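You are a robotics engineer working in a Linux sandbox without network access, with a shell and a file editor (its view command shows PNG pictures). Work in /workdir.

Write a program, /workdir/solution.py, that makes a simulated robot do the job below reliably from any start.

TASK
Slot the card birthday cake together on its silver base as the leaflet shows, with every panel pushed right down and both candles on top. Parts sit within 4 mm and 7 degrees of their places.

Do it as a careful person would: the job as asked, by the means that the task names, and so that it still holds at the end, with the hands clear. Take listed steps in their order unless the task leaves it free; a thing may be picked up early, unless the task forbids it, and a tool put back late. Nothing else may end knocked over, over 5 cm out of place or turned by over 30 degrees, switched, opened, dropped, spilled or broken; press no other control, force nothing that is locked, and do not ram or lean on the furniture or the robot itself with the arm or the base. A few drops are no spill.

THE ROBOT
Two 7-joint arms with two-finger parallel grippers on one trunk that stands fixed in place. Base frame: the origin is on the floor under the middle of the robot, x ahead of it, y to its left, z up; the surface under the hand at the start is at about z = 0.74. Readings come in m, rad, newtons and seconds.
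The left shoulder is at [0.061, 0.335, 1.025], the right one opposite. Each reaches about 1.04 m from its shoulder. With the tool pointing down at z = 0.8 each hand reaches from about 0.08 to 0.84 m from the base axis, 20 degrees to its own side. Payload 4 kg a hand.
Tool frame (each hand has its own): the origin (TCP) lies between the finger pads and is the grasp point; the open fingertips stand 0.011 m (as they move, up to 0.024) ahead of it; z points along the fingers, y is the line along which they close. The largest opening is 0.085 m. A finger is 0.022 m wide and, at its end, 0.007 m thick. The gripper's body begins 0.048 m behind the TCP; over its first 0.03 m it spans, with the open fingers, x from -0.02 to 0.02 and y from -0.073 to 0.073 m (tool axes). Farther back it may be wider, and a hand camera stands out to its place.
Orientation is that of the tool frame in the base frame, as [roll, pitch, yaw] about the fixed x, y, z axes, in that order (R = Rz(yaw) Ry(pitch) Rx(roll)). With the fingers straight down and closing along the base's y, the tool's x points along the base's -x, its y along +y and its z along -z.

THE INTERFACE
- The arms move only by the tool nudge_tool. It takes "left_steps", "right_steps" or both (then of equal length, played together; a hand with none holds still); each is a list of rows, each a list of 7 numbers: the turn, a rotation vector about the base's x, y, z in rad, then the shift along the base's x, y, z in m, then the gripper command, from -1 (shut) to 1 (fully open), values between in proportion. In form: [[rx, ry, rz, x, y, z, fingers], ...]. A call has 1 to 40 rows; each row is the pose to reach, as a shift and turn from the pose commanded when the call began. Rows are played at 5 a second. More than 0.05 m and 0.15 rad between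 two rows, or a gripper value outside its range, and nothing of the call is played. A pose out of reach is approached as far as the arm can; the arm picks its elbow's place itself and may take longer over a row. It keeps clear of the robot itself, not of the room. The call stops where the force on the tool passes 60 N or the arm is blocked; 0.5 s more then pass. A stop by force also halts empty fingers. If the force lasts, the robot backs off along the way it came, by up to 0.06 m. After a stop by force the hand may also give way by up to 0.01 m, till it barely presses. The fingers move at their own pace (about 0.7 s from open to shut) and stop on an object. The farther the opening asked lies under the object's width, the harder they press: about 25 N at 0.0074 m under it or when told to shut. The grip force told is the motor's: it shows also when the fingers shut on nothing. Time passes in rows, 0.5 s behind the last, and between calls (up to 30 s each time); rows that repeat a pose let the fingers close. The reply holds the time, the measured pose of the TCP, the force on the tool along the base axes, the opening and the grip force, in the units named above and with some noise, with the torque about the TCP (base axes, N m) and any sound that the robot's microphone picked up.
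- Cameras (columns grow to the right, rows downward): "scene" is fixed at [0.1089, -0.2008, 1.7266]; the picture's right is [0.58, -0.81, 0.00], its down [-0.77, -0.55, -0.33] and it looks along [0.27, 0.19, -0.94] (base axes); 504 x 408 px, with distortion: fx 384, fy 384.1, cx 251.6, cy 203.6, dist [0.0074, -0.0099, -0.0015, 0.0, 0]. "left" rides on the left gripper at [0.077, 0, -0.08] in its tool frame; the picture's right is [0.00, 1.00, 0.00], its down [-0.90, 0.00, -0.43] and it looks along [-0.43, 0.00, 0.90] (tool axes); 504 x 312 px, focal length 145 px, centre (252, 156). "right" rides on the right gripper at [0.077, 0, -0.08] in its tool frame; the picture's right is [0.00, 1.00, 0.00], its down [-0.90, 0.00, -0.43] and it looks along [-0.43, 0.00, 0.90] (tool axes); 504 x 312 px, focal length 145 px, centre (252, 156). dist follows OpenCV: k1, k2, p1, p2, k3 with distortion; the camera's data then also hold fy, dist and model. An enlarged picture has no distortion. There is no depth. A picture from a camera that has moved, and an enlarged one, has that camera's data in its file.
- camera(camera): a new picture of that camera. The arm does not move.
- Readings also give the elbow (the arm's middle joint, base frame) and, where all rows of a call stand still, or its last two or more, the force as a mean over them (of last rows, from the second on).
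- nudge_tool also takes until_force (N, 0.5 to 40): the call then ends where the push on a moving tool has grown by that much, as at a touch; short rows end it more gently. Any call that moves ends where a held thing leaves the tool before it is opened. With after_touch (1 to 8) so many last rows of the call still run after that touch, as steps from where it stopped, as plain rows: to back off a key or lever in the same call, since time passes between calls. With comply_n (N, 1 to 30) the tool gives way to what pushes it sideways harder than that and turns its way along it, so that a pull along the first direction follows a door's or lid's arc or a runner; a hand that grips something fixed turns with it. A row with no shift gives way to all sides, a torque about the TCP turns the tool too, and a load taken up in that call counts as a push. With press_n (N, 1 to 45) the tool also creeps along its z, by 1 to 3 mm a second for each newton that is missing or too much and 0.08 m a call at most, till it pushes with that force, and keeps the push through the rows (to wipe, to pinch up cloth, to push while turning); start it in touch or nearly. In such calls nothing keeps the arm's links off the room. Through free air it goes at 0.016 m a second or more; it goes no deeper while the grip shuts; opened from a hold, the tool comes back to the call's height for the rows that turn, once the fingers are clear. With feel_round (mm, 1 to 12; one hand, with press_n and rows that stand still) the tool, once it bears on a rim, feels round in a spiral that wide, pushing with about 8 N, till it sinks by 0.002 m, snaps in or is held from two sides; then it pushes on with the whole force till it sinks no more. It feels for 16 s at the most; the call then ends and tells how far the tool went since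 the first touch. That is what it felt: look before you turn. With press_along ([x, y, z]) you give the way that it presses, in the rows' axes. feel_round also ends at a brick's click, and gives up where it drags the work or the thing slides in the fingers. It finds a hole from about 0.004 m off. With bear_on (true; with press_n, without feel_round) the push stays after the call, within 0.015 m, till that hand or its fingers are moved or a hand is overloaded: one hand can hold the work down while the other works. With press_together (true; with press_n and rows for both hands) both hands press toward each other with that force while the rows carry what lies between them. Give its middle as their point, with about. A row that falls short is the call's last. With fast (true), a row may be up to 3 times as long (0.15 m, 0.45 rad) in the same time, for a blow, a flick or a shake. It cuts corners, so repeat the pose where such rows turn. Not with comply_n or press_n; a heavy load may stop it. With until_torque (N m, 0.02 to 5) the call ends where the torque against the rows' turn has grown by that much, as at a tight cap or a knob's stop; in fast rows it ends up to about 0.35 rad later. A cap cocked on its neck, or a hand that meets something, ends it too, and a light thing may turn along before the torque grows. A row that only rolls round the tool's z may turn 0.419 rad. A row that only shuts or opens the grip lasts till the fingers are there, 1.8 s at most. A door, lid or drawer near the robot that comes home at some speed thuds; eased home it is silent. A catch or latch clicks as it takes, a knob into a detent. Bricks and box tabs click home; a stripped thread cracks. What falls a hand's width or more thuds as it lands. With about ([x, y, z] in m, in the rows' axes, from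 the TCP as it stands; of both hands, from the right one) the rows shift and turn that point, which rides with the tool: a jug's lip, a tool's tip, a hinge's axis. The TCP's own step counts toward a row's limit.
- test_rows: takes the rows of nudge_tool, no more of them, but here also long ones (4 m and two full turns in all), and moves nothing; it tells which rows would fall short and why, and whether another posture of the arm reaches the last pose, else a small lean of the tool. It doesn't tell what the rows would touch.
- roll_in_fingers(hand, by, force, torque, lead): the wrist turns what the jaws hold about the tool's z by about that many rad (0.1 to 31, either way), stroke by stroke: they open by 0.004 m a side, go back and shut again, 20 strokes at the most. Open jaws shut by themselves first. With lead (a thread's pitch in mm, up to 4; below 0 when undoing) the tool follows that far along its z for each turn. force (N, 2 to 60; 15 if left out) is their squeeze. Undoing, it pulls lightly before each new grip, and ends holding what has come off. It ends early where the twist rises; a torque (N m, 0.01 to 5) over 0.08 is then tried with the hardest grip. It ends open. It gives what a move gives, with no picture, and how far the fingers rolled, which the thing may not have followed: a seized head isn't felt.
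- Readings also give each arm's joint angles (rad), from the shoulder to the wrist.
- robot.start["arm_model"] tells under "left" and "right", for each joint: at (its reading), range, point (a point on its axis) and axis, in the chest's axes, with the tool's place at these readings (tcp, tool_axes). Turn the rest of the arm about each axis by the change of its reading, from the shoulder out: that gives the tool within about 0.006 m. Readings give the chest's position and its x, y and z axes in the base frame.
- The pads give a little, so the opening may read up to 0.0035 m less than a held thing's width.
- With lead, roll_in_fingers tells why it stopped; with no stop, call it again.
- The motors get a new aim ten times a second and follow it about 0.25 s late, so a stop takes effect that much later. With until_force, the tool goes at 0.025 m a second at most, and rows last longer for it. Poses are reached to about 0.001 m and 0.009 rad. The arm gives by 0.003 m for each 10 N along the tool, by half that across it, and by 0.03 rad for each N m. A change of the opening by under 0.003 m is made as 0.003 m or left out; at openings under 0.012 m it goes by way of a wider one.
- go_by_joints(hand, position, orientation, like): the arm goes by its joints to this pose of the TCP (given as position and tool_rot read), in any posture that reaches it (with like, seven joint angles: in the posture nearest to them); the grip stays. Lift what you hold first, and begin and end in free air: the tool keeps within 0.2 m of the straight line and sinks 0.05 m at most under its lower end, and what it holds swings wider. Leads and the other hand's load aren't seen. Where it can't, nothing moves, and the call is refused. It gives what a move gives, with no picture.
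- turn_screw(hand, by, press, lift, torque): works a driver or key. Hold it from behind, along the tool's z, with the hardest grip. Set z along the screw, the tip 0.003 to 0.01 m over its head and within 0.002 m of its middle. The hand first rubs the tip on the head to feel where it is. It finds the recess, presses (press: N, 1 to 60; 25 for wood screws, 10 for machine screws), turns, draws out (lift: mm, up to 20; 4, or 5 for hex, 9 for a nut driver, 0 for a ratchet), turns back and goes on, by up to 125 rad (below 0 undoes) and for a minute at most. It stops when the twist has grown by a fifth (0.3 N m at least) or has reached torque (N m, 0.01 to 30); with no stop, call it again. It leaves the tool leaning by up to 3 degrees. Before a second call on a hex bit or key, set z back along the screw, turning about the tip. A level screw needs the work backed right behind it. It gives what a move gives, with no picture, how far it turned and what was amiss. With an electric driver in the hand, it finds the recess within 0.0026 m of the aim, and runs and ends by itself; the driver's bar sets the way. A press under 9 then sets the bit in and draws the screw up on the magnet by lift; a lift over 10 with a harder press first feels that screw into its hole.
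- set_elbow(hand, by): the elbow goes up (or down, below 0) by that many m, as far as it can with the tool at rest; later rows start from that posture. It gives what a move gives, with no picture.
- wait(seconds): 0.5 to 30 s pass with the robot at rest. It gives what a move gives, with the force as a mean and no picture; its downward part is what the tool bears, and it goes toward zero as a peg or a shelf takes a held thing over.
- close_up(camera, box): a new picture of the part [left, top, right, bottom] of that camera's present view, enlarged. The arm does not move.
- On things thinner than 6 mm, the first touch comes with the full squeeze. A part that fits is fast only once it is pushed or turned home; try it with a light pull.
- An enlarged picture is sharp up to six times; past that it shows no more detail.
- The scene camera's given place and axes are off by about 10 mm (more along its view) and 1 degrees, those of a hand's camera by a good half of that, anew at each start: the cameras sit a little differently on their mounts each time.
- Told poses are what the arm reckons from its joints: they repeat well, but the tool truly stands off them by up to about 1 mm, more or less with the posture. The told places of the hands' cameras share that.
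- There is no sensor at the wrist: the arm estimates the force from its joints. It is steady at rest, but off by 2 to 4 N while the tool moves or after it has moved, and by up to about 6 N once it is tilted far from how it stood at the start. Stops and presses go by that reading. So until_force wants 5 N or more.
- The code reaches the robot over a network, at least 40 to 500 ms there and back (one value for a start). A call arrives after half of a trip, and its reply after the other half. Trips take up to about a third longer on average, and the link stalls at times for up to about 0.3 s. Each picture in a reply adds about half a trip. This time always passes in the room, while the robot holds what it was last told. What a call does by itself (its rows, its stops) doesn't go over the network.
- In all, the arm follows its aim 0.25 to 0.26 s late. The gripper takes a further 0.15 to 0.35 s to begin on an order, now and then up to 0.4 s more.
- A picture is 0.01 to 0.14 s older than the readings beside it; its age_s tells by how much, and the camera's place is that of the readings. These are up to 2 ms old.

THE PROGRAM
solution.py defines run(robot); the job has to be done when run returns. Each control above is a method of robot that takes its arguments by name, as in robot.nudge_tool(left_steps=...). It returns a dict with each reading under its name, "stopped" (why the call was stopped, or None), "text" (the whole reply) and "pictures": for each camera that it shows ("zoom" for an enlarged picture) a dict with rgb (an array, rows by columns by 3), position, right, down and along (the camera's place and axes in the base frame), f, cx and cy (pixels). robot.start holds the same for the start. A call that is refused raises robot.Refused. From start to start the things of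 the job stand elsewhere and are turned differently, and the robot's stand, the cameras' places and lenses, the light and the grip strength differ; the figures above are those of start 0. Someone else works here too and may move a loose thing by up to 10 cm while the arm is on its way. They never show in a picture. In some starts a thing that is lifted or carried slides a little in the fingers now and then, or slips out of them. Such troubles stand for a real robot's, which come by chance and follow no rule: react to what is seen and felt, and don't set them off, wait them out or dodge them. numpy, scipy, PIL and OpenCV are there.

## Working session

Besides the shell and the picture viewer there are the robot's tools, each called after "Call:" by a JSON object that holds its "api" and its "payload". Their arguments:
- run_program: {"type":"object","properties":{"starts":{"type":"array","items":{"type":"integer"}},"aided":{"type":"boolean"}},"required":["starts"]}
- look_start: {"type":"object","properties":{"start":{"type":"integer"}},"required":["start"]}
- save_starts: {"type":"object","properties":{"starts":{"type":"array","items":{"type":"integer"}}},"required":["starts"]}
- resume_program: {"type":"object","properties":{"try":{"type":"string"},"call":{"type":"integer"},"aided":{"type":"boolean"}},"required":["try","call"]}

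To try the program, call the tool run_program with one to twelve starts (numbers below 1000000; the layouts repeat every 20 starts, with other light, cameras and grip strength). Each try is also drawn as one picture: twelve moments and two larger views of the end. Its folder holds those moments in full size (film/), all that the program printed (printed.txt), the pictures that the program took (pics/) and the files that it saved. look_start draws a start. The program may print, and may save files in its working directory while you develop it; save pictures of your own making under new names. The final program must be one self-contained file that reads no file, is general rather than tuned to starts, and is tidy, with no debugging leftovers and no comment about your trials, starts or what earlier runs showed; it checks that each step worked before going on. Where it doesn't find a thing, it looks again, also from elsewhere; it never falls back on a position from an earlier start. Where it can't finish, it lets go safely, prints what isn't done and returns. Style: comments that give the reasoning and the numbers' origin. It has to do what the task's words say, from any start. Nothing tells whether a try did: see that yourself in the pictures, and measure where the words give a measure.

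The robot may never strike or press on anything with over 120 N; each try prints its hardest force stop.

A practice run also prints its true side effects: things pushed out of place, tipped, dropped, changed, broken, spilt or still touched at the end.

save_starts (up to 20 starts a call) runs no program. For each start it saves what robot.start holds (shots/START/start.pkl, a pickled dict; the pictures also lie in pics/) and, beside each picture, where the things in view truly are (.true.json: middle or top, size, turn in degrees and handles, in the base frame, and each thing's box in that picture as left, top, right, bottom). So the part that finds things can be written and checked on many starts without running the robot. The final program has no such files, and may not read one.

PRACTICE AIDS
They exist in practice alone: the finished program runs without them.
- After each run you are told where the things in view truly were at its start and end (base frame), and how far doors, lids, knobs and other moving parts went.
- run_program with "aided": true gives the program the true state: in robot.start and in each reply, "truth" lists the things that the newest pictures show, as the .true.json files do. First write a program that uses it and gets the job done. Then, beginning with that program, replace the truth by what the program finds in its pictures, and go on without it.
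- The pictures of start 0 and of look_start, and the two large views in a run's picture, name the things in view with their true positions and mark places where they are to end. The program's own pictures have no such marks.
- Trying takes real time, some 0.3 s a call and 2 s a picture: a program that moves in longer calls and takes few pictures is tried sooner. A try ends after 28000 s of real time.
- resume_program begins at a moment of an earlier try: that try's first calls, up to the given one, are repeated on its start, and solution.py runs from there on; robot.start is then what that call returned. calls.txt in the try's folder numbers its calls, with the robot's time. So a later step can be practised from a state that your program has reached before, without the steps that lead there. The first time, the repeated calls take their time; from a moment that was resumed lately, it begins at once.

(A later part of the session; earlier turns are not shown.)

```bash
cd /workdir && ls && ls src dev old && wc -l src/*.py && cat build.sh && cat dev/x21.py && cat dev/drop.py && cat dev/wrap.py
```

```text
build.sh
cases
dev
log.txt
old
pics
runs
shots
solution.py
src
start0
view
dev:
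capture.py
drop.py
e1.py
e10.py
e11.py
e12.py
e13.py
e14.py
e15.py
e16.py
e17.py
e18.py
e19.py
e2.py
e3.py
e4.py
e5.py
e6.py
e7.py
e8.py
e9.py
ed.py
fallset.py
k2.py
k3.py
k4.py
k5.py
kin.py
levels.npy
lib0.py
rec.py
rect.py
rect2.py
rect3.py
regress.py
replay.py
rs.sh
sheet.py
sl.sh
summ.py
t1.py
t10.py
t11.py
t12.py
t13.py
t14.py
t15.py
t16.py
t17.py
t18.py
t19.py
t2.py
t20.py
t21.py
t22.py
t23.py
t24.py
t25.py
t26.py
t27.py
t28.py
t29.py
t3.py
t30.py
t31.py
t32.py
t4.py
t40.py
t41.py
t42.py
t5.py
t50.py
t51.py
t52.py
t53.py
t54.py
t55.py
t6.py
t7.py
t8.py
t9.py
wrap.py
x0.py
x1.py
x10.py
x11.py
x12.py
x13.py
x14.py
x2.py
x20.py
x21.py
x3.py
x4.py
x5.py
x6.py
x7.py
x9.py
y0.py
y1.py

old:
a_head.py
b_see.py
c_parts.py
final_run058_059.py
src_v10
src_v11
src_v12
src_v2
src_v3
src_v4
src_v5
src_v6
src_v7
src_v8
src_v9

src:
a_head.py
b_see.py
c_parts.py
d_hand.py
e_push.py
f_job.py
  218 src/a_head.py
  243 src/b_see.py
  314 src/c_parts.py
  145 src/d_hand.py
  268 src/e_push.py
  794 src/f_job.py
 1982 total
#!/bin/bash
# build.sh [dev]
cd /workdir
if [ "$1" = dev ]; then cat src/*.py dev/wrap.py > solution.py; else cat src/*.py > solution.py; fi
python -c "import ast;ast.parse(open('solution.py').read())" && wc -l solution.py
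# the tall panels are toppled over the board's far edge
_put=Job.put_in
def _dput(job,part):
    rng=_DROP['rng']; hand=job.worker
    if _DROP['left']:
        _DROP['left']=0
        now=hand.aim*hand.held; up=now.shifted(Z*rng.uniform(.012,.035))
        out=Pose(up.p+X*rng.uniform(.002,.012),turn(Y*rng.uniform(.05,.2))@up.R)
        hand.move(job.holding_at(up),job.holding_at(out)); hand.held=None
        hand.move(hand.aim.shifted(Z*.06),opening=12*MM,step=.015)
        _log('FORCED DROP #%d'%(len(_REC)-1),_r(out.p-now.p,0)); hand.set_fingers(SHUT)
        raise Slipped('forced')
    if part.colour=='pink': return _put(job,part)
    raise KeyboardInterrupt
Job.put_in=_dput
def _ddo(job):
    job.find_base(); job.calibrate_both(); job.take_stock()
    _DROP['left']=1
    try: job.add(job.parts[0])
    except Trouble as t: print('pink',t)
    job.todo=job.parts[5:6]+job.parts[1:5]+job.parts[6:]
    _DROP['left']=1
    try: job.add(job.parts[5])
    except KeyboardInterrupt: _log('#0 add cream')
Job.do=_ddo
_run2=run
def run(robot):
    _seed(robot); _run2(robot)

# ======== dev: forced drops ========
_DROP={'n':0,'rng':None}
_play=Hand.play
def _dplay(self,poses,**o):
    if _DROP['n'] and self.held and not o and len(poses)>6:
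        _DROP['n']-=1
        k=int(_DROP['rng'].integers(1,len(poses)-2)) if _DROP.get('k') is None else _DROP['k']
        chunk=poses[:k+3]
        rows=[[*turn_between(self.aim.R,p.R),*(p.p-self.aim.p),-1 if i<k else 2*.010/WIDE-1] for i,p in enumerate(chunk)]
        rep=self.robot.nudge_tool(**{self.name+'_steps':np.array(rows).tolist()}); self.read(rep); self.aim=self.pose if rep['stopped'] else chunk[-1]
        _log('FORCED DROP #%d row %d of %d at'%(len(_REC)-1,k,len(poses)),_r(self.pose.p,0))
        self.held=None; self.set_fingers(SHUT)
        raise Slipped('forced')
    return _play(self,poses,**o)
Hand.play=_dplay
def _seed(robot):
    _DROP['rng']=np.random.default_rng(int(np.asarray(robot.start['pictures']['scene']['rgb']).sum())%100000)


# ======== dev wrapper ========
import pickle as _pk, traceback as _tb, time as _time, functools as _ft
_LOG=open('log.txt','w'); _REC=[]; _ST={'truth':[], 'clock':0,'last':None}
def _log(*a):
    print('%6.1f'%_ST['clock'],*a,file=_LOG,flush=True)
def _pack(o):
    o=dict(o)
    if o.get('pictures'):
        o['pictures']={k:{**p,'rgb':cv2.imencode('.png',p['rgb'])[1].tobytes()} for k,p in o['pictures'].items()}
    return o
class _Rec:
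    def __init__(s,r):
        s._r=r; s.start=r.start; s.Refused=r.Refused; _REC.append(('start',{},_pack(r.start))); _ST['truth']=r.start.get('truth',[])
    def __getattr__(s,n):
        def f(**kw):
            try: o=getattr(s._r,n)(**kw)
            except s.Refused as e:
                _REC.append((n,kw,str(e))); _log('REFUSED',n,e); raise
            _REC.append((n,kw,_pack(o)))
            if 'truth' in o: _ST['truth']=o['truth']
            if 'clock' in o: _ST['clock']=o['clock']
            if 'left_position' in o: _ST['last']=o
            if o.get('stopped') and 'until_force' not in kw: _log('STOP #%d'%(len(_REC)-1),o['stopped'])
            for l in o['text'].split('\n'):
                if 'out of reach' in l or 'sound' in l.lower() or 'thud' in l: _log('TEXT #%d'%(len(_REC)-1),l[:200])
            return o
        return f
def _r(v,k=1): return np.round(np.array(v)*1e3,k).tolist()
def _terr(name,c):
    T=[t for t in _ST['truth'] if name in t['name']]
    if not T: return ''
    t=min(T,key=lambda t:length(t['centre']-c)); return 'err %s tyaw %s ttilt %s'%(_r(c-t['centre']),t['yaw'],t['tilt'])
def _after(owner,name,say):
    f=owner[name] if isinstance(owner,dict) else getattr(owner,name)
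    @_ft.wraps(f)
    def g(*a,**k):
        t=_time.process_time(); r=f(*a,**k)
        try: _log('#%d'%(len(_REC)-1),name,say(r,*a,**k),'(%.1fs)'%(_time.process_time()-t) if _time.process_time()-t>1 else '')
        except Exception as e: _log(name,'logfail',repr(e))
        return r
    if isinstance(owner,dict): owner[name]=g
    else: setattr(owner,name,g)
def _mid(part,pose): return pose(Z*(part.height-part.tab)/2)
_G=globals()
_after(_G,'fit_mount',lambda r,s,b:'mount %s base %s yaw %.4f good %.2f n %s %s'%(_r(r[0].p),_r(r[1].p),r[1].yaw,np.mean(abs(r[2])<.5),[len(e.points) for e in s],_terr('slotted',r[1].p-Z*.006)))
_after(_G,'track_base',lambda r,v,b,s:r and 'moved %s yaw %.2f %s'%(_r((r.p-b.p)[:2],2),np.degrees(r.yaw),_terr('slotted',r.p-Z*.006)))
_after(_G,'survey',lambda r,v,b,p:'%s %s'%(p.name,[(_r(q.p[:2]-b.p[:2],0),round(np.degrees(q.yaw))) for q in r]))
_after(_G,'match_standing',lambda r,v,p,g:r and 'from guess %s yaw %.1f %s'%(_r(r.p-g.p),np.degrees(r.yaw),_terr(p.name[:9],_mid(p,r))))
_after(_G,'match_held',lambda r,v,p,g:r and 'from guess %s tilt %.1f %s'%(_r(_mid(p,r)-_mid(p,g)),np.degrees(turn_between(g.R,r.R)@g.R[:,1]),_terr(p.name[:9],_mid(p,r))))
_after(Aim,'note',lambda r,a,o,went_in:'%s %s'%(_r(o[:2]),went_in))
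_after(Job,'see_candle',lambda r,j,p:r and 'at %s lean %.1f %s'%(_r(r.p-(j.base*p.place).p),np.degrees(r.R[0,2]),_terr('candle',_mid(p,r))))
_after(Hand,'push',lambda r,h,*t,**k:'short %.1f lat %s F %s %s'%(r*1e3,_r((t[-1].inverse()*h.pose).p[:2],2),_ST['last'][h.name+'_ft_force'],'stop' if _REC[-1][2]['stopped'] else ''))
def _fal(r,v,p,c,k):
    if not r: return None
    return 'at %s up %.0f tilt %.0f %s'%(_r(r(p.outline()).mean(0),0),np.degrees(np.angle(flat(r.R[:,2]))),np.degrees(np.arccos(r.R[2,2])),_terr(p.name[:9],_mid(p,r)))
_after(_G,'match_fallen',_fal)
_after(_G,'match_fallen_candle',lambda r,v,k:_fal(r,v,leaflet()[-1],0,0))
_after(Rescue,'shove',lambda r,s,p,k:'%s %s -> %s floor %s goal %s cost %.0f'%(s.hand.name+' '+k.__name__,_r(p.start.p-Z*FINGERTIP,0),_r(p.end.p[:2],0),p.on_floor,_r(p.goal[:2],0),p.cost*1e3))
for _n in ('scoop','pinch'): _after(Rescue,_n,lambda r,s,*a:'%s %s width %.1f'%(bool(s.hand.held),s.hand.name,s.hand.width*1e3))
for _n in ('lower','press_down','add','take','regrip','retrieve','cage'):
    if hasattr(Job,_n): _after(Job,_n,lambda r,j,*a,**k:'%s %s'%(getattr(a[0],'name',''),_r(r) if isinstance(r,float) else r))
_after(Hand,'unwind',lambda r,h,p:'%s off %s q %s'%(h.name,_r(h.pose.p-p),_ST['last'][h.name+'_joint angles']))
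_init=Trouble.__init__
def _tinit(s,*a): _log('TROUBLE #%d'%(len(_REC)-1),*a); _init(s,*a)
Trouble.__init__=_tinit
_run=run
def run(robot):
    try: _run(_Rec(robot))
    finally:
        _pk.dump(_REC,open('rec.pkl','wb')); _LOG.flush()
_after(Hand,'swing',lambda r,h,t,like:None if like[6]==0 else 'SWING %s q %s elbow %s'%(h.name,_ST['last'][h.name+'_joint angles'],_ST['last'][h.name+'_elbow']))
_after(Job,'set_down',lambda r,j,p:'q %s elbow %s'%(_ST['last'][j.worker.name+'_joint angles'],_ST['last'][j.worker.name+'_elbow']))
_after(Job,'grip',lambda r,j,p,o:'q %s elbow %s'%(_ST['last'][j.worker.name+'_joint angles'],_ST['last'][j.worker.name+'_elbow']))
```

```bash
cd /workdir && cat src/a_head.py src/d_hand.py
```

```text
"""Slot the card birthday cake together on its silver base.

The leaflet's order: the five pink panels go into the base's slots, tallest first; the five
cream panels go crosswise into the pink ones; the two candles go on the tall pink panel.

The slots leave 0.3 mm a side, far less than the cameras are mounted to, so each hand's camera
is first calibrated on the base. Then, part by part, one hand (the worker) finds and takes the
part, feels it into its place and pushes it down till the height shows that it is home. The other
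hand's camera (the watcher) measures whether and how a part has slid in the fingers.
A part that slips out is looked for, picked up again and stood on the board for a fresh grip.

Lengths are in m and angles in rad. Sizes of the kit were measured in close-up pictures.
"""
import itertools
from contextlib import suppress
from dataclasses import dataclass
from functools import partial

import cv2
import numpy as np
from scipy import ndimage
from scipy.optimize import least_squares
from scipy.spatial import cKDTree
from scipy.spatial.transform import Rotation

MM = 0.001
QUARTER = np.pi / 2
X, Y, Z = np.eye(3)


class Trouble(Exception):
    """A step did not work."""


class Slipped(Trouble):
    """The part is not in the fingers."""


class Lost(Trouble):
    """A fallen part cannot be got back."""


# ---------------------------------------------------------------------------------- geometry

def length(vector):
    return np.linalg.norm(vector, axis=-1)


def turn(vector):
    return Rotation.from_rotvec(vector).as_matrix()


def turn_between(R_from, R_to):
    return Rotation.from_matrix(R_to @ R_from.T).as_rotvec()


class Pose:
    """A rigid frame: its origin p and its axes, the columns of R. Calling it maps points."""

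    def __init__(self, p=(0, 0, 0), R=np.eye(3)):
        self.p, self.R = np.array(p, float), np.array(R, float)

    def __mul__(self, other):
        return Pose(self(other.p), self.R @ other.R)

    def __call__(self, points):
        return np.asarray(points) @ self.R.T + self.p

    def inverse(self):
        return Pose(-self.p @ self.R, self.R.T)

    def shifted(self, by):
        return Pose(self.p + by, self.R)

    def at_height(self, z):
        return self.shifted(Z * (z - self.p[2]))

    def yawed(self, by):
        """This frame turned round its own z."""
        return self * Pose(R=turn(Z * by))

    def varied(self, change):
        """This frame shifted by change[:3] and turned by change[3:], both in its own axes."""
        return self * Pose(change[:3], turn(change[3:]))

    @property
    def yaw(self):
        return np.arctan2(self.R[1, 0], self.R[0, 0])


def upright(p, yaw=0.0):
    return Pose(p, turn(Z * yaw))


def nearest_yaw(yaw, wanted):
    """The parts look the same after half a turn: the equal yaw that is nearest to the wanted."""
    return yaw + np.pi * round((wanted - yaw) / np.pi)


def grid(centre, half, step):
    """A level square of points round the centre; its rows go along x, its columns along y."""
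    count = round(half / step)
    ticks = np.arange(-count, count + 1) * step
    return np.asarray(centre) + ticks[:, None, None] * X + ticks[None, :, None] * Y


def flat(points):
    """Points seen from above, as complex numbers: multiplying turns them."""
    return points[..., 0] + 1j * points[..., 1]


def unflat(spots):
    return np.stack([spots.real, spots.imag, 0 * spots.real], axis=-1)


def corners(low, high):
    return np.array(list(itertools.product(*zip(low, high))))


# ----------------------------------------------------------------------------------- the kit
# The base's frame lies in the middle of its top, with the slots along its y. A part's frame
# has x along the card and z up; it lies in the middle of the edge that the part stands on
# (a pink panel's tab reaches below it).

TABLE = 0.74
BOARD_THICKNESS = 10 * MM
BASE_RADIUS, BASE_THICKNESS = 85 * MM, 12 * MM
SLOTS = np.array([0, 30, -30, 58, -58]) * MM      # in the leaflet's order; slits lie alike
SLOT_LENGTH, SLOT_WIDTH = 50.8 * MM, 2.6 * MM
CARD = 2 * MM
TAB, TAB_WIDTH = 9 * MM, 50 * MM
HOLDER, HOLDER_DEPTH = 12 * MM, 22 * MM           # the blocks that the parts wait in

TIER_TOPS = np.array([34, 62, 88]) * MM
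DOT_HEIGHTS = np.array([15.5, 43.5, 69.5]) * MM
DOT_RADIUS = 1.35 * MM
ICING = 8.5 * MM                                  # the printed band along each tier's top
# Width and number of printed dots of each tier, from the bottom up.
TALL = ((148 * MM, 14), (102 * MM, 10), (50 * MM, 5))
MEDIUM = ((135.3 * MM, 13), (82.5 * MM, 8))
LOW = ((91.9 * MM, 9),)

CANDLE_WIDTH, CANDLE_HEIGHT = 16 * MM, 54 * MM
CANDLE_BODY = 41 * MM                             # the teal part, under the flame
FLAME_WIDTH, FLAME_MIDDLE = 7 * MM, 46 * MM
NOTCH_OFFSET, NOTCH_SEAT = 15 * MM, 73 * MM       # where a candle's foot ends on the tall pink
NOTCH_CATCH = 7 * MM

# How far off a part may be, along the card and across it, and still find its way in (measured
# by trying: tabs and slits have slanted corners, but the base's slots have none).
PLAY = {"pink": (2 * MM, 0.6 * MM), "cream": (2.5 * MM, 1.3 * MM), "teal": (1.6 * MM, MM)}


@dataclass(eq=False)
class Part:
    name: str
    colour: str
    tiers: tuple
    width: float
    height: float
    tab: float
    place: Pose          # where it belongs, in the base's frame
    catch: float         # how far over that place it first meets its slot
    release: float       # how far over that place the fingers let go
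    grip_along: float    # the fingers' place along the card
    grip_depth: float    # how far the fingertips reach down from its top

    def box(self, margin):
        """Corners of a box round the part, in its own frame."""
        half = self.width / 2 + margin
        return corners([-half, -margin, -self.tab - margin], [half, margin, self.height + margin])

    def holder(self):
        """Points all over the top of the block that it waits in, which is 80 mm long at most."""
        points = grid(Z * (HOLDER - self.tab), 40 * MM, MM)
        return points[(abs(points[..., 0]) < self.width / 2 + 6 * MM)
                      & (abs(points[..., 1]) < HOLDER_DEPTH / 2)]

    def outline(self):
        """Points round the part's edge, 2 mm apart; their mean is near its centre of mass."""
        widths = [width for width, _ in self.tiers] or [self.width, FLAME_WIDTH]
        levels = [0, *TIER_TOPS] if self.tiers else [0, CANDLE_BODY, self.height]
        side = [(TAB_WIDTH / 2, 0, -self.tab), (TAB_WIDTH / 2, 0, 0)] if self.tab else []
        side += [(width / 2, 0, z) for k, width in enumerate(widths) for z in levels[k:k + 2]]
        ring = np.array(side + [(-x, y, z) for x, y, z in side[::-1]] + side[:1])
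        return np.vstack([np.linspace(a, b, round(length(b - a) / (2 * MM)), endpoint=False)
                          for a, b in zip(ring, ring[1:])])

    def middle(self, pose):
        return pose(self.outline()).mean(axis=0)


def leaflet():
    """The twelve parts in the order of the leaflet's steps.

    The fingers' knuckles begin 39 mm behind the tips and must stay over the next panel, which
    is up to 28 mm taller. So a panel is let go a little high, and then pushed down. A cream
    panel is held 15 mm off its middle, where the 22 mm wide fingers pass between two pink ones.
    A candle is held by its body, and let go just short of its seat: a push would bend the pink
    panel, which springs back and tips the candles.
    """
    sizes = [("tall", TALL)] + 2 * [("medium", MEDIUM)] + 2 * [("low", LOW)]
    pinks, creams = [], []
    for (size, tiers), offset in zip(sizes, SLOTS):
        width, height = tiers[0][0], TIER_TOPS[len(tiers) - 1]
        pinks.append(Part(f"{size} pink panel", "pink", tiers, width, height, TAB,
                          upright(X * offset, QUARTER), catch=TAB, release=4 * MM,
                          grip_along=0, grip_depth=15 * MM))
        creams.append(Part(f"{size} cream panel", "cream", tiers, width, height, 0,
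                           upright(Y * offset), catch=height, release=7 * MM,
                           grip_along=15 * MM, grip_depth=17 * MM))
    candles = [Part("candle", "teal", (), CANDLE_WIDTH, CANDLE_HEIGHT, 0,
                    upright([0, side * NOTCH_OFFSET, NOTCH_SEAT]), catch=NOTCH_CATCH,
                    release=1.5 * MM, grip_along=0, grip_depth=26 * MM)
               for side in (-1, 1)]
    return pinks + creams + candles


# --------------------------------------------------------------------------------- the hands

SHOULDER = np.array([0.061, 0.335, 1.025])        # the left one
FINGERTIP = 24 * MM                               # shut fingertips ahead of the tool's origin
WRIST = 0.31                                      # the wrist behind it, from the arm's model
WRIST_NEAR, WRIST_FAR = 0.275, 0.69               # from the shoulder, short of the elbow's stops
WIDE, APPROACH, RELEASE, SHUT = 85 * MM, 22 * MM, 14 * MM, 0.0      # openings
ROW_SHIFT, ROW_TURN, ROWS = 0.048, 0.145, 40      # just within what nudge_tool takes


def pointing_down(p, yaw=0.0, lean=0.0):
    """A tool pose; the lean tips the fingers the way that the camera looks."""
    return Pose(p, turn(Z * yaw) @ turn(-Y * lean) @ np.diag([-1, 1, -1]))


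def tool_at(tips):
    """The tool's pose that has its shut fingertips at this pose."""
    return tips * Pose(-Z * FINGERTIP)


class Hand:
    """One arm with its gripper and camera.

    The last joint is in the middle of its range at a yaw of half a turn, so the hands work
    within about a quarter turn of that. Turning further (towards inward) swings the elbow in,
    away from the room's walls.
    """

    def __init__(self, robot, name):
        self.robot, self.name = robot, name
        self.side = 1 if name == "left" else -1
        self.neutral, self.inward = self.side * 2 * QUARTER, self.side * 3 * QUARTER
        self.shoulder = SHOULDER * [1, self.side, 1]
        self.read(robot.start)
        self.aim = self.pose                      # the pose that rows count from
        self.opening = WIDE
        self.held = None                          # the held part's frame in the tool's
        self.lens = View(robot.start["pictures"][name])
        self.camera = self.pose.inverse() * self.lens.told
        self.mount = Pose()

    def read(self, reply):
        R = Rotation.from_euler("xyz", reply[self.name + "_tool_rot"]).as_matrix()
        self.pose = Pose(reply[self.name + "_position"], R)
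        self.width = reply[self.name + "_width"]

    def check_hold(self):
        if self.held and self.width < CARD / 2:
            self.held = None
            raise Slipped("it slipped out of the fingers")

    def note_hold(self, held):
        """Note where the part lies in the fingers. The pads hold it square and in their middle."""
        self.held = Pose(held.p * [1, 0, 1], turn(np.cross(held.R[:, 1], Y)) @ held.R)

    def reach(self, tool):
        """Distance from the shoulder to the wrist."""
        return length(tool(-Z * WRIST) - self.shoulder)

    def reaches(self, tool):
        """Whether the arm gets there. It needs 0.08 m beside the other's shoulder and elbow."""
        across = -self.side * tool.p[1]
        return WRIST_NEAR < self.reach(tool) < WRIST_FAR and across < SHOULDER[1] - 0.08

    def look(self, points=None):
        """A picture, enlarged round the points if there are any."""
        if points is None:
            picture = self.robot.camera(camera=self.name)["pictures"][self.name]
        else:
            pixels = self.lens.project(points, self.pose * self.camera * self.mount)
            low = np.clip(pixels.min(axis=0), 0, self.lens.size - 20)
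            high = np.clip(pixels.max(axis=0), low + 20, self.lens.size)
            box = np.r_[low, high].tolist()
            picture = self.robot.close_up(camera=self.name, box=box)["pictures"]["zoom"]
        return View(picture, self.mount)

    def play(self, poses, **options):
        """Play these poses as rows; returns why the arm stopped, if it did."""
        for first in range(0, len(poses), ROWS):
            chunk = poses[first:first + ROWS]
            rows = np.array([[*turn_between(self.aim.R, pose.R), *(pose.p - self.aim.p),
                              2 * self.opening / WIDE - 1] for pose in chunk])
            reply = self.robot.nudge_tool(**{self.name + "_steps": rows.tolist()}, **options)
            self.read(reply)
            self.aim = self.pose if reply["stopped"] else chunk[-1]
            self.check_hold()
            if reply["stopped"]:
                return reply["stopped"]
        return None

    def way(self, targets, step):
        """Rows along straight legs through the targets, and one more to come to rest."""
        poses = [self.aim]
        for target in targets:
            start = poses[-1]
            shift, rotation = target.p - start.p, turn_between(start.R, target.R)
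            count = int(max(length(shift) / step, length(rotation) / ROW_TURN)) + 1
            poses += [Pose(start.p + shift * share, turn(rotation * share) @ start.R)
                      for share in np.arange(1, count + 1) / count]
        return poses[1:] + poses[-1:]

    def arrive(self, target, stopped):
        """Check that the hand got there; short of its aim, rows count from where it is."""
        off = length(self.pose.p - target.p)
        self.aim = self.pose if stopped or off > 1.5 * MM else target
        if stopped or off > 6 * MM:
            raise Trouble(f"the {self.name} hand did not get there: {stopped or 'out of reach'}")

    def move(self, *targets, step=ROW_SHIFT, opening=None):
        """Go through free air."""
        if opening is not None:
            self.opening = opening
        self.arrive(targets[-1], self.play(self.way(targets, step)))

    def push(self, *targets):
        """Go slowly, and stop at a push of 10 N; returns how far over the last target it ended."""
        self.play(self.way(targets, step=5 * MM), until_force=10)
        return self.pose.p[2] - targets[-1].p[2]

    def set_fingers(self, opening):
        self.opening = opening
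        self.play([self.aim])

    def rise_to(self, z):
        """The pose straight above, as the first leg of a move; no lower than the hand is."""
        return self.aim.at_height(max(z, self.aim.p[2]))

    def swing(self, tool, like):
        """Go there by the joints, into the posture nearest to these joint angles."""
        reply = self.robot.go_by_joints(
            hand=self.name, position=tool.p.tolist(), like=like,
            orientation=Rotation.from_matrix(tool.R).as_euler("xyz").tolist())
        self.read(reply)
        self.arrive(tool, reply["stopped"])
        self.check_hold()

    def unwind(self, p):
        """Go there in a plain elbow-up posture.

        Rows leave the elbow to drift a little with each round trip, till a joint is at its end.
        """
        bearing = np.angle(flat(p - self.shoulder))
        self.swing(pointing_down(p, self.neutral), [-self.side * bearing, 0.3, 0, 1.6, 0, 1.3, 0])
```

```bash
cd /workdir && cat src/e_push.py
```

```text
# -------------------------------------------------------------------- pushing a fallen part

# Boxes round the shut gripper and its camera, in mm: from and to along the tool's x, half the
# size along its y, and the height over the fingertips at which each begins.
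GRIPPER = [(-11, 11, 11, 0), (-13, 13, 32, 38), (-17, 17, 45, 49), (-25, 25, 60, 68),
           (25, 100, 25, 85)]
FINGER_X, FINGER_Y = 11 * MM, 7 * MM              # half the size of the shut tips
PUSH_STEP = 2 * MM
TRAVELS = np.arange(70)[:, None] * PUSH_STEP      # the lengths of push that are thought through


def hull(boxes):
    """Points all over the boxes' undersides, in the tool's axes from the fingertips."""
    return np.array([(x, y, -z) for low, high, half, z in boxes
                     for x in np.linspace(low, high, (high - low) // 6 + 2)
                     for y in np.linspace(-half, half, half // 3 + 2)]) * MM


class Clutter:
    """Maps of the table, made of points on the board, on the tops of blocks and round cards.

    heights, undersides: how high things are, and how much room there is under them.
    inside: the distance to the board's edge. room: that to the nearest thing; negative within it.
    """
    STEP, CELLS = 2 * MM, 600

    def __init__(self, board, blocks, cards):
        self.board = board[0, 2]
        self.corner = flat(board).mean() - self.STEP * self.CELLS / 2 * (1 + 1j)
        heights = np.full([self.CELLS] * 2, self.board - BOARD_THICKNESS)
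        points = np.vstack([board, *blocks, *cards])
        np.maximum.at(heights, self.cells(flat(points)), points[:, 2])
        heights = ndimage.grey_closing(heights, 2)

        undersides = np.full_like(heights, np.inf)
        points = np.vstack([*(block * [1, 1, 0] for block in blocks), *cards])
        np.minimum.at(undersides, self.cells(flat(points)), points[:, 2])
        self.undersides = np.nan_to_num(ndimage.minimum_filter(undersides, 3), posinf=0)

        # The leaflet stands somewhere behind the board, and leans back by 0.19 over 0.26.
        behind = self.corner.real + self.STEP * np.arange(self.CELLS) - board[:, 0].max()
        self.heights = heights + (behind[:, None] - 20 * MM).clip(0) * 0.26 / 0.19
        distance = partial(ndimage.distance_transform_edt, sampling=self.STEP)
        self.inside = distance(heights > self.board - MM)
        free = self.heights < self.board + MM
        self.room = distance(free) - distance(~free)

    def cells(self, spots):
        spots = (spots - self.corner) / self.STEP + (0.5 + 0.5j)
        return tuple(k.astype(int).clip(0, self.CELLS - 1) for k in (spots.real, spots.imag))

    def stops(self, cells, z, climb):
        """Whether something is in the way of a card's edge at that height that can rise so far."""
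        return (self.heights[cells] > z + climb) & (self.undersides[cells] < z + 2 * MM)

    def height(self, points, margin=0.0):
        """The greatest height within the margin round each point."""
        widened = ndimage.maximum_filter(self.heights, 2 * round(margin / self.STEP) + 1)
        return widened[self.cells(flat(points))]

    def floor(self, tips, yaw, boxes):
        """How low the fingertips may go at these spots for these boxes to stay 2 mm clear."""
        points = pointing_down([0, 0, 0], yaw)(hull(boxes)) + unflat(tips)[..., None, :]
        return (self.height(points, 2 * MM) - points[..., 2]).max(axis=-1)


class Berth:
    """Where and how a fallen part has to lie to be scooped up.

    It lies at the board's near edge, in the gap between the candles' and the panels' holders. A
    panel's top points to the middle and a little outward, which brings one end of the top tier
    past the edge while the centre of mass is still on the board. The narrow candle has to point
    well outward for that.
    """
    OUTWARD = 0.22

    def __init__(self, board, part, near):
        middle = (board[:, 1].min() + board[:, 1].max()) / 2
        self.part, self.side = part, 1 if near[1] > middle else -1
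        self.y = middle + self.side * 0.157
        across = board[abs(board[:, 1] - self.y) < 0.01, 0]
        self.edge, self.far_edge = across.min(), across.max()
        outward, self.inset = (self.OUTWARD, 11 * MM) if part.tiers else (1.1, 8 * MM)
        self.up = np.exp(-1j * self.side * (QUARTER + outward))

    def cost(self, middle, up):
        """About how far a part has to be pushed to get here.

        Most of all it has to come away from the far edge and the leaflet. Next it has to come
        into the gap, then to be turned while it lies 0.06 from the near edge, where it cannot
        fall off, and only then to come to that edge.
        """
        askew, aside = abs(np.angle(up / self.up)), abs(middle.imag - self.y)
        inside, out_of_gap = middle.real - self.edge - self.inset, ramp(aside, 0.04, 0.1)
        to_gap = (aside - 5 * MM).clip(0) + 0.2 * out_of_gap
        to_turn = 0.06 * askew * (1 - out_of_gap)
        too_near = 1.2 * (0.06 * ramp(askew, 0.2, 0.7) - inside).clip(0)
        to_edge = 0.5 * inside + (inside - 0.2).clip(0)
        too_far = 6 * (middle.real + self.part.height / 2 - self.far_edge).clip(0)
        return too_far + to_gap + to_turn + too_near + to_edge

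    def grip(self, pose):
        """Where the fingers, running 7 mm beside the board, meet the part's top; or None."""
        part, lane = self.part, self.edge - FINGER_X - 7 * MM
        top, along = pose(Z * part.height), pose.R[:, 0]
        askew = abs(np.angle(flat(pose.R[:, 2]) / self.up))
        if askew > 0.25 or abs(part.middle(pose)[1] - self.y) > 0.03:
            return None
        if not part.tiers:                        # the pads have to cover most of the flame
            return np.r_[lane, pose(Z * FLAME_MIDDLE)[1:]] if top[0] < lane + 5 * MM else None
        offset = (lane - top[0]) / along[0]
        return top + along * offset if abs(offset) < part.tiers[-1][0] / 2 - 3 * MM else None


def plan_pinches(part, pose, clutter):
    """Free tool poses round the top edge of a leaning part, each with the part's place in it.

    The tool may stand up to 35 degrees steeper than the part, which swings into line as it is
    lifted. The open fingers take 11 mm more room on each side.
    """
    pose = pose.yawed(0 if pose.R[0, 0] < 0 else np.pi)
    boxes = [(low, high, half + 11, z) for low, high, half, z in GRIPPER]
    swept = np.vstack([hull(boxes) - Z * back for back in (0, 0.015, 0.03)])
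    ends = [side * (width / 2 - FINGER_X) for width, _ in part.tiers[-1:] for side in (1, -1)]
    for steeper, along in itertools.product((0, 0.2, 0.4, 0.6), [0, *ends]):
        square = pointing_down([along, 0, part.height - 0.8 * part.grip_depth])
        tips = pose * square * Pose(R=turn(X * steeper * np.sign(pose.R[2, 1])))
        points = tips(swept)
        if -tips.R[2, 2] > np.cos(0.5) and (points[:, 2] > clutter.height(points, 4 * MM)).all():
            yield tool_at(tips), tool_at(square).inverse()


@dataclass
class Push:
    cost: float
    start: Pose          # of the tool
    end: Pose
    goal: np.ndarray     # where the part's middle should end
    on_floor: bool = False                        # the tips run on what the part lies on


def line_up(edges, front, half):
    """Lanes 4 mm apart for fingers that run along the real axis against a card's edges.

    The fingers reach so far to the front and to each side. Returns where they come down in each
    lane, 8 mm behind the card, which edge point they meet, and whether they may slide off it:
    they do unless the edge runs on to both sides.
    """
    lanes = np.arange(edges.imag.min() + 2 * MM, edges.imag.max(), 4 * MM)

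    def within(aside, band):
        return np.where(abs(edges.imag - lanes[:, None] - aside) < band, edges.real, 1)

    met = within(0, half + 4 * MM).argmin(axis=1)
    flanks = [within(aside, 2 * MM).min(axis=1) for aside in (-8 * MM, 8 * MM)]
    glancing = np.maximum(*flanks) > edges.real[met] + 8 * MM
    return edges.real[met] - front - 8 * MM + 1j * lanes, met, glancing


def slide(edges, tips, front, half):
    """How the card shifts and spins, by step and lane, as the fingers run through these spots.

    A push d at r from the centre of mass turns a sliding card by (r x d) / (r^2 + s), where s is
    its mean squared radius.
    """
    spread, lanes = np.mean(abs(edges) ** 2), np.arange(tips.shape[1])
    shift, spin, states = np.zeros(len(lanes), complex), np.ones(len(lanes), complex), []
    for tip in tips:
        arms = edges * spin[:, None]
        ahead = arms + (shift - tip)[:, None]
        depth = np.where(abs(ahead.imag) < half, front - ahead.real, 0)
        arm, depth = arms[lanes, depth.argmax(axis=1)], depth.max(axis=1).clip(0, 2 * PUSH_STEP)
        turned = -arm.imag * depth / (spread + abs(arm) ** 2)
        shift, spin = shift + depth - 1j * turned * arm, spin * np.exp(1j * turned)
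        states.append((shift, spin))
    return np.swapaxes(states, 0, 1)


def judge_slide(part, rim, shifts, spins, clutter, climb=5 * MM):
    """Whether the card gets so far without bumping or falling off, and how hemmed in it ends."""
    middle = flat(rim).mean()
    centres, far = middle + shifts, abs(shifts)
    cells = clutter.cells(centres[..., None] + (flat(rim) - middle) * spins[..., None])
    room = clutter.room[cells]
    # Where it touches something already, the maps' error is allowed for: 3 mm deeper into it.
    touching = clutter.height(rim, 4 * MM) > rim[:, 2] + climb
    least_room = np.where(touching, clutter.room[clutter.cells(flat(rim))].clip(max=0) - 3 * MM, 0)
    bumps = (clutter.stops(cells, rim[:, 2], climb) & (room < least_room)).any(axis=-1)
    # The longer the push and the smaller the card, the farther it strays: keep that far from the
    # board's edges. One that lies nearer than that already may only go a short way along them.
    stray = 0.15 if part.tiers else 0.3
    as_now = clutter.inside[clutter.cells(middle)] - clutter.STEP + stray * (far - 25 * MM).clip(0)
    topples = clutter.inside[clutter.cells(centres)] < np.minimum(as_now, 6 * MM + stray * far)
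    safe = np.logical_and.accumulate(~bumps & ~topples & (abs(np.angle(spins)) < 0.9))
    return safe, 1 - ramp(room, 0, 20 * MM).mean(axis=-1)


def plan_pushes(part, pose, clutter, berth):
    """Straight pushes with the shut fingers that nothing is in the way of, each at its best length.

    The fingers come about square to the card's edges, with their narrow sides or their backs
    first. The rounded backs tend to climb on a card that lies on the floor, so that costs extra.
    """
    rim = pose(part.outline())[::2]
    middle, up = flat(rim).mean(), flat(pose.R[:, 2])
    angles = np.angle(up) + np.add.outer(np.arange(4) * QUARTER, [-0.25, 0, 0.25]).ravel()
    for angle, backs in itertools.product(angles, (False, True)):
        way, yaw = np.exp(1j * angle), nearest_yaw(angle + backs * QUARTER, np.pi)
        face = (FINGER_Y + 3 * MM, FINGER_X) if backs else (FINGER_X, FINGER_Y)
        edges = (flat(rim) - middle) / way
        starts, met, glancing = line_up(edges, *face)
        shifts, spins = slide(edges, starts + TRAVELS, *face)
        tips, goals = middle + (starts + TRAVELS) * way, middle + shifts * way
        safe, hemmed_in = judge_slide(part, rim, shifts * way, spins, clutter)

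        # The fingers meet the card's edge 8 to 35 mm over their tips, or run on the floor.
        levels = np.maximum.accumulate(clutter.floor(tips, yaw, GRIPPER))
        ground = clutter.floor(tips[0], yaw, GRIPPER[:1])
        on_ground = (levels == ground) & (ground < clutter.board + HOLDER + MM)
        edge = rim[met, 2] - levels
        on_floor = edge <= 8 * MM
        meets = (edge < 35 * MM) & (edge > np.where(on_ground, -3 * MM, 8 * MM))

        costs = (berth.cost(goals, up * spins) + 0.1 * hemmed_in + 0.05 * TRAVELS
                 + 0.1 * (glancing | on_floor & backs))
        costs[~(safe & meets & (abs(shifts) > 2 * MM))] = np.inf
        for lane, k in enumerate(costs.argmin(axis=0)):
            if costs[k, lane] < np.inf:
                z = levels[k, lane] + (0 if on_floor[k, lane] else 3 * MM)
                start, end = (tool_at(pointing_down(spot, yaw).at_height(z))
                              for spot in unflat(tips[[0, k], lane]))
                yield Push(costs[k, lane], start, end, unflat(goals[k, lane]), on_floor[k, lane])


def plan_drags(part, pose, clutter, berth):
    """Strokes with the shut tips bearing on a part that lies low, each at its best length.

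    They need no room behind the part. It follows by up to three quarters of the way, without
    turning. It gets over a holder only if its highest edge is above that already; else it would
    shove the loose board. At the board's edge the tips would tip it off.
    """
    rim = pose(part.outline())[::2]
    top = rim[:, 2].max()
    if top > clutter.board + 0.03 or abs(pose.R[2, 1]) < np.cos(0.4):
        return
    strokes = TRAVELS[:40] * np.exp(1j * np.arange(16) * QUARTER / 4)
    shifts = 0.75 * strokes
    goals = flat(rim).mean() + shifts
    safe, hemmed_in = judge_slide(part, rim, shifts, np.ones_like(shifts), clutter,
                                  climb=(top - rim[:, 2]).clip(max=5 * MM))
    # A push is gentler, so it is preferred where it does about as much.
    costs = berth.cost(goals, flat(pose.R[:, 2])) + 0.1 * hemmed_in + 0.05 * abs(strokes) + 0.02
    shares = np.array([[0, 0, 0.4], [0, 0, 0.2], [-0.3, 0, 0.2], [0.3, 0, 0.2]])
    spots = pose(shares * [part.width, 0, part.height])
    for spot, yaw in itertools.product(spots, np.array([2, 1, 3]) * QUARTER):
        tips = flat(spot) + strokes
        inside = clutter.inside[clutter.cells(tips)]
        free = ((clutter.floor(tips, yaw, GRIPPER[:1]) < top + 4 * MM)
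                & (clutter.floor(tips, yaw, GRIPPER[1:]) < spot[2])
                & (inside >= inside[0].clip(max=15 * MM)))
        able = np.logical_and.accumulate(safe & free) & (abs(shifts) > 10 * MM)
        for way, k in enumerate(np.where(able, costs, np.inf).argmin(axis=0)):
            if able[k, way]:
                start = tool_at(pointing_down(spot, yaw))
                end = start.shifted(unflat(strokes[k, way]))
                yield Push(costs[k, way], start, end, unflat(goals[k, way]))
```

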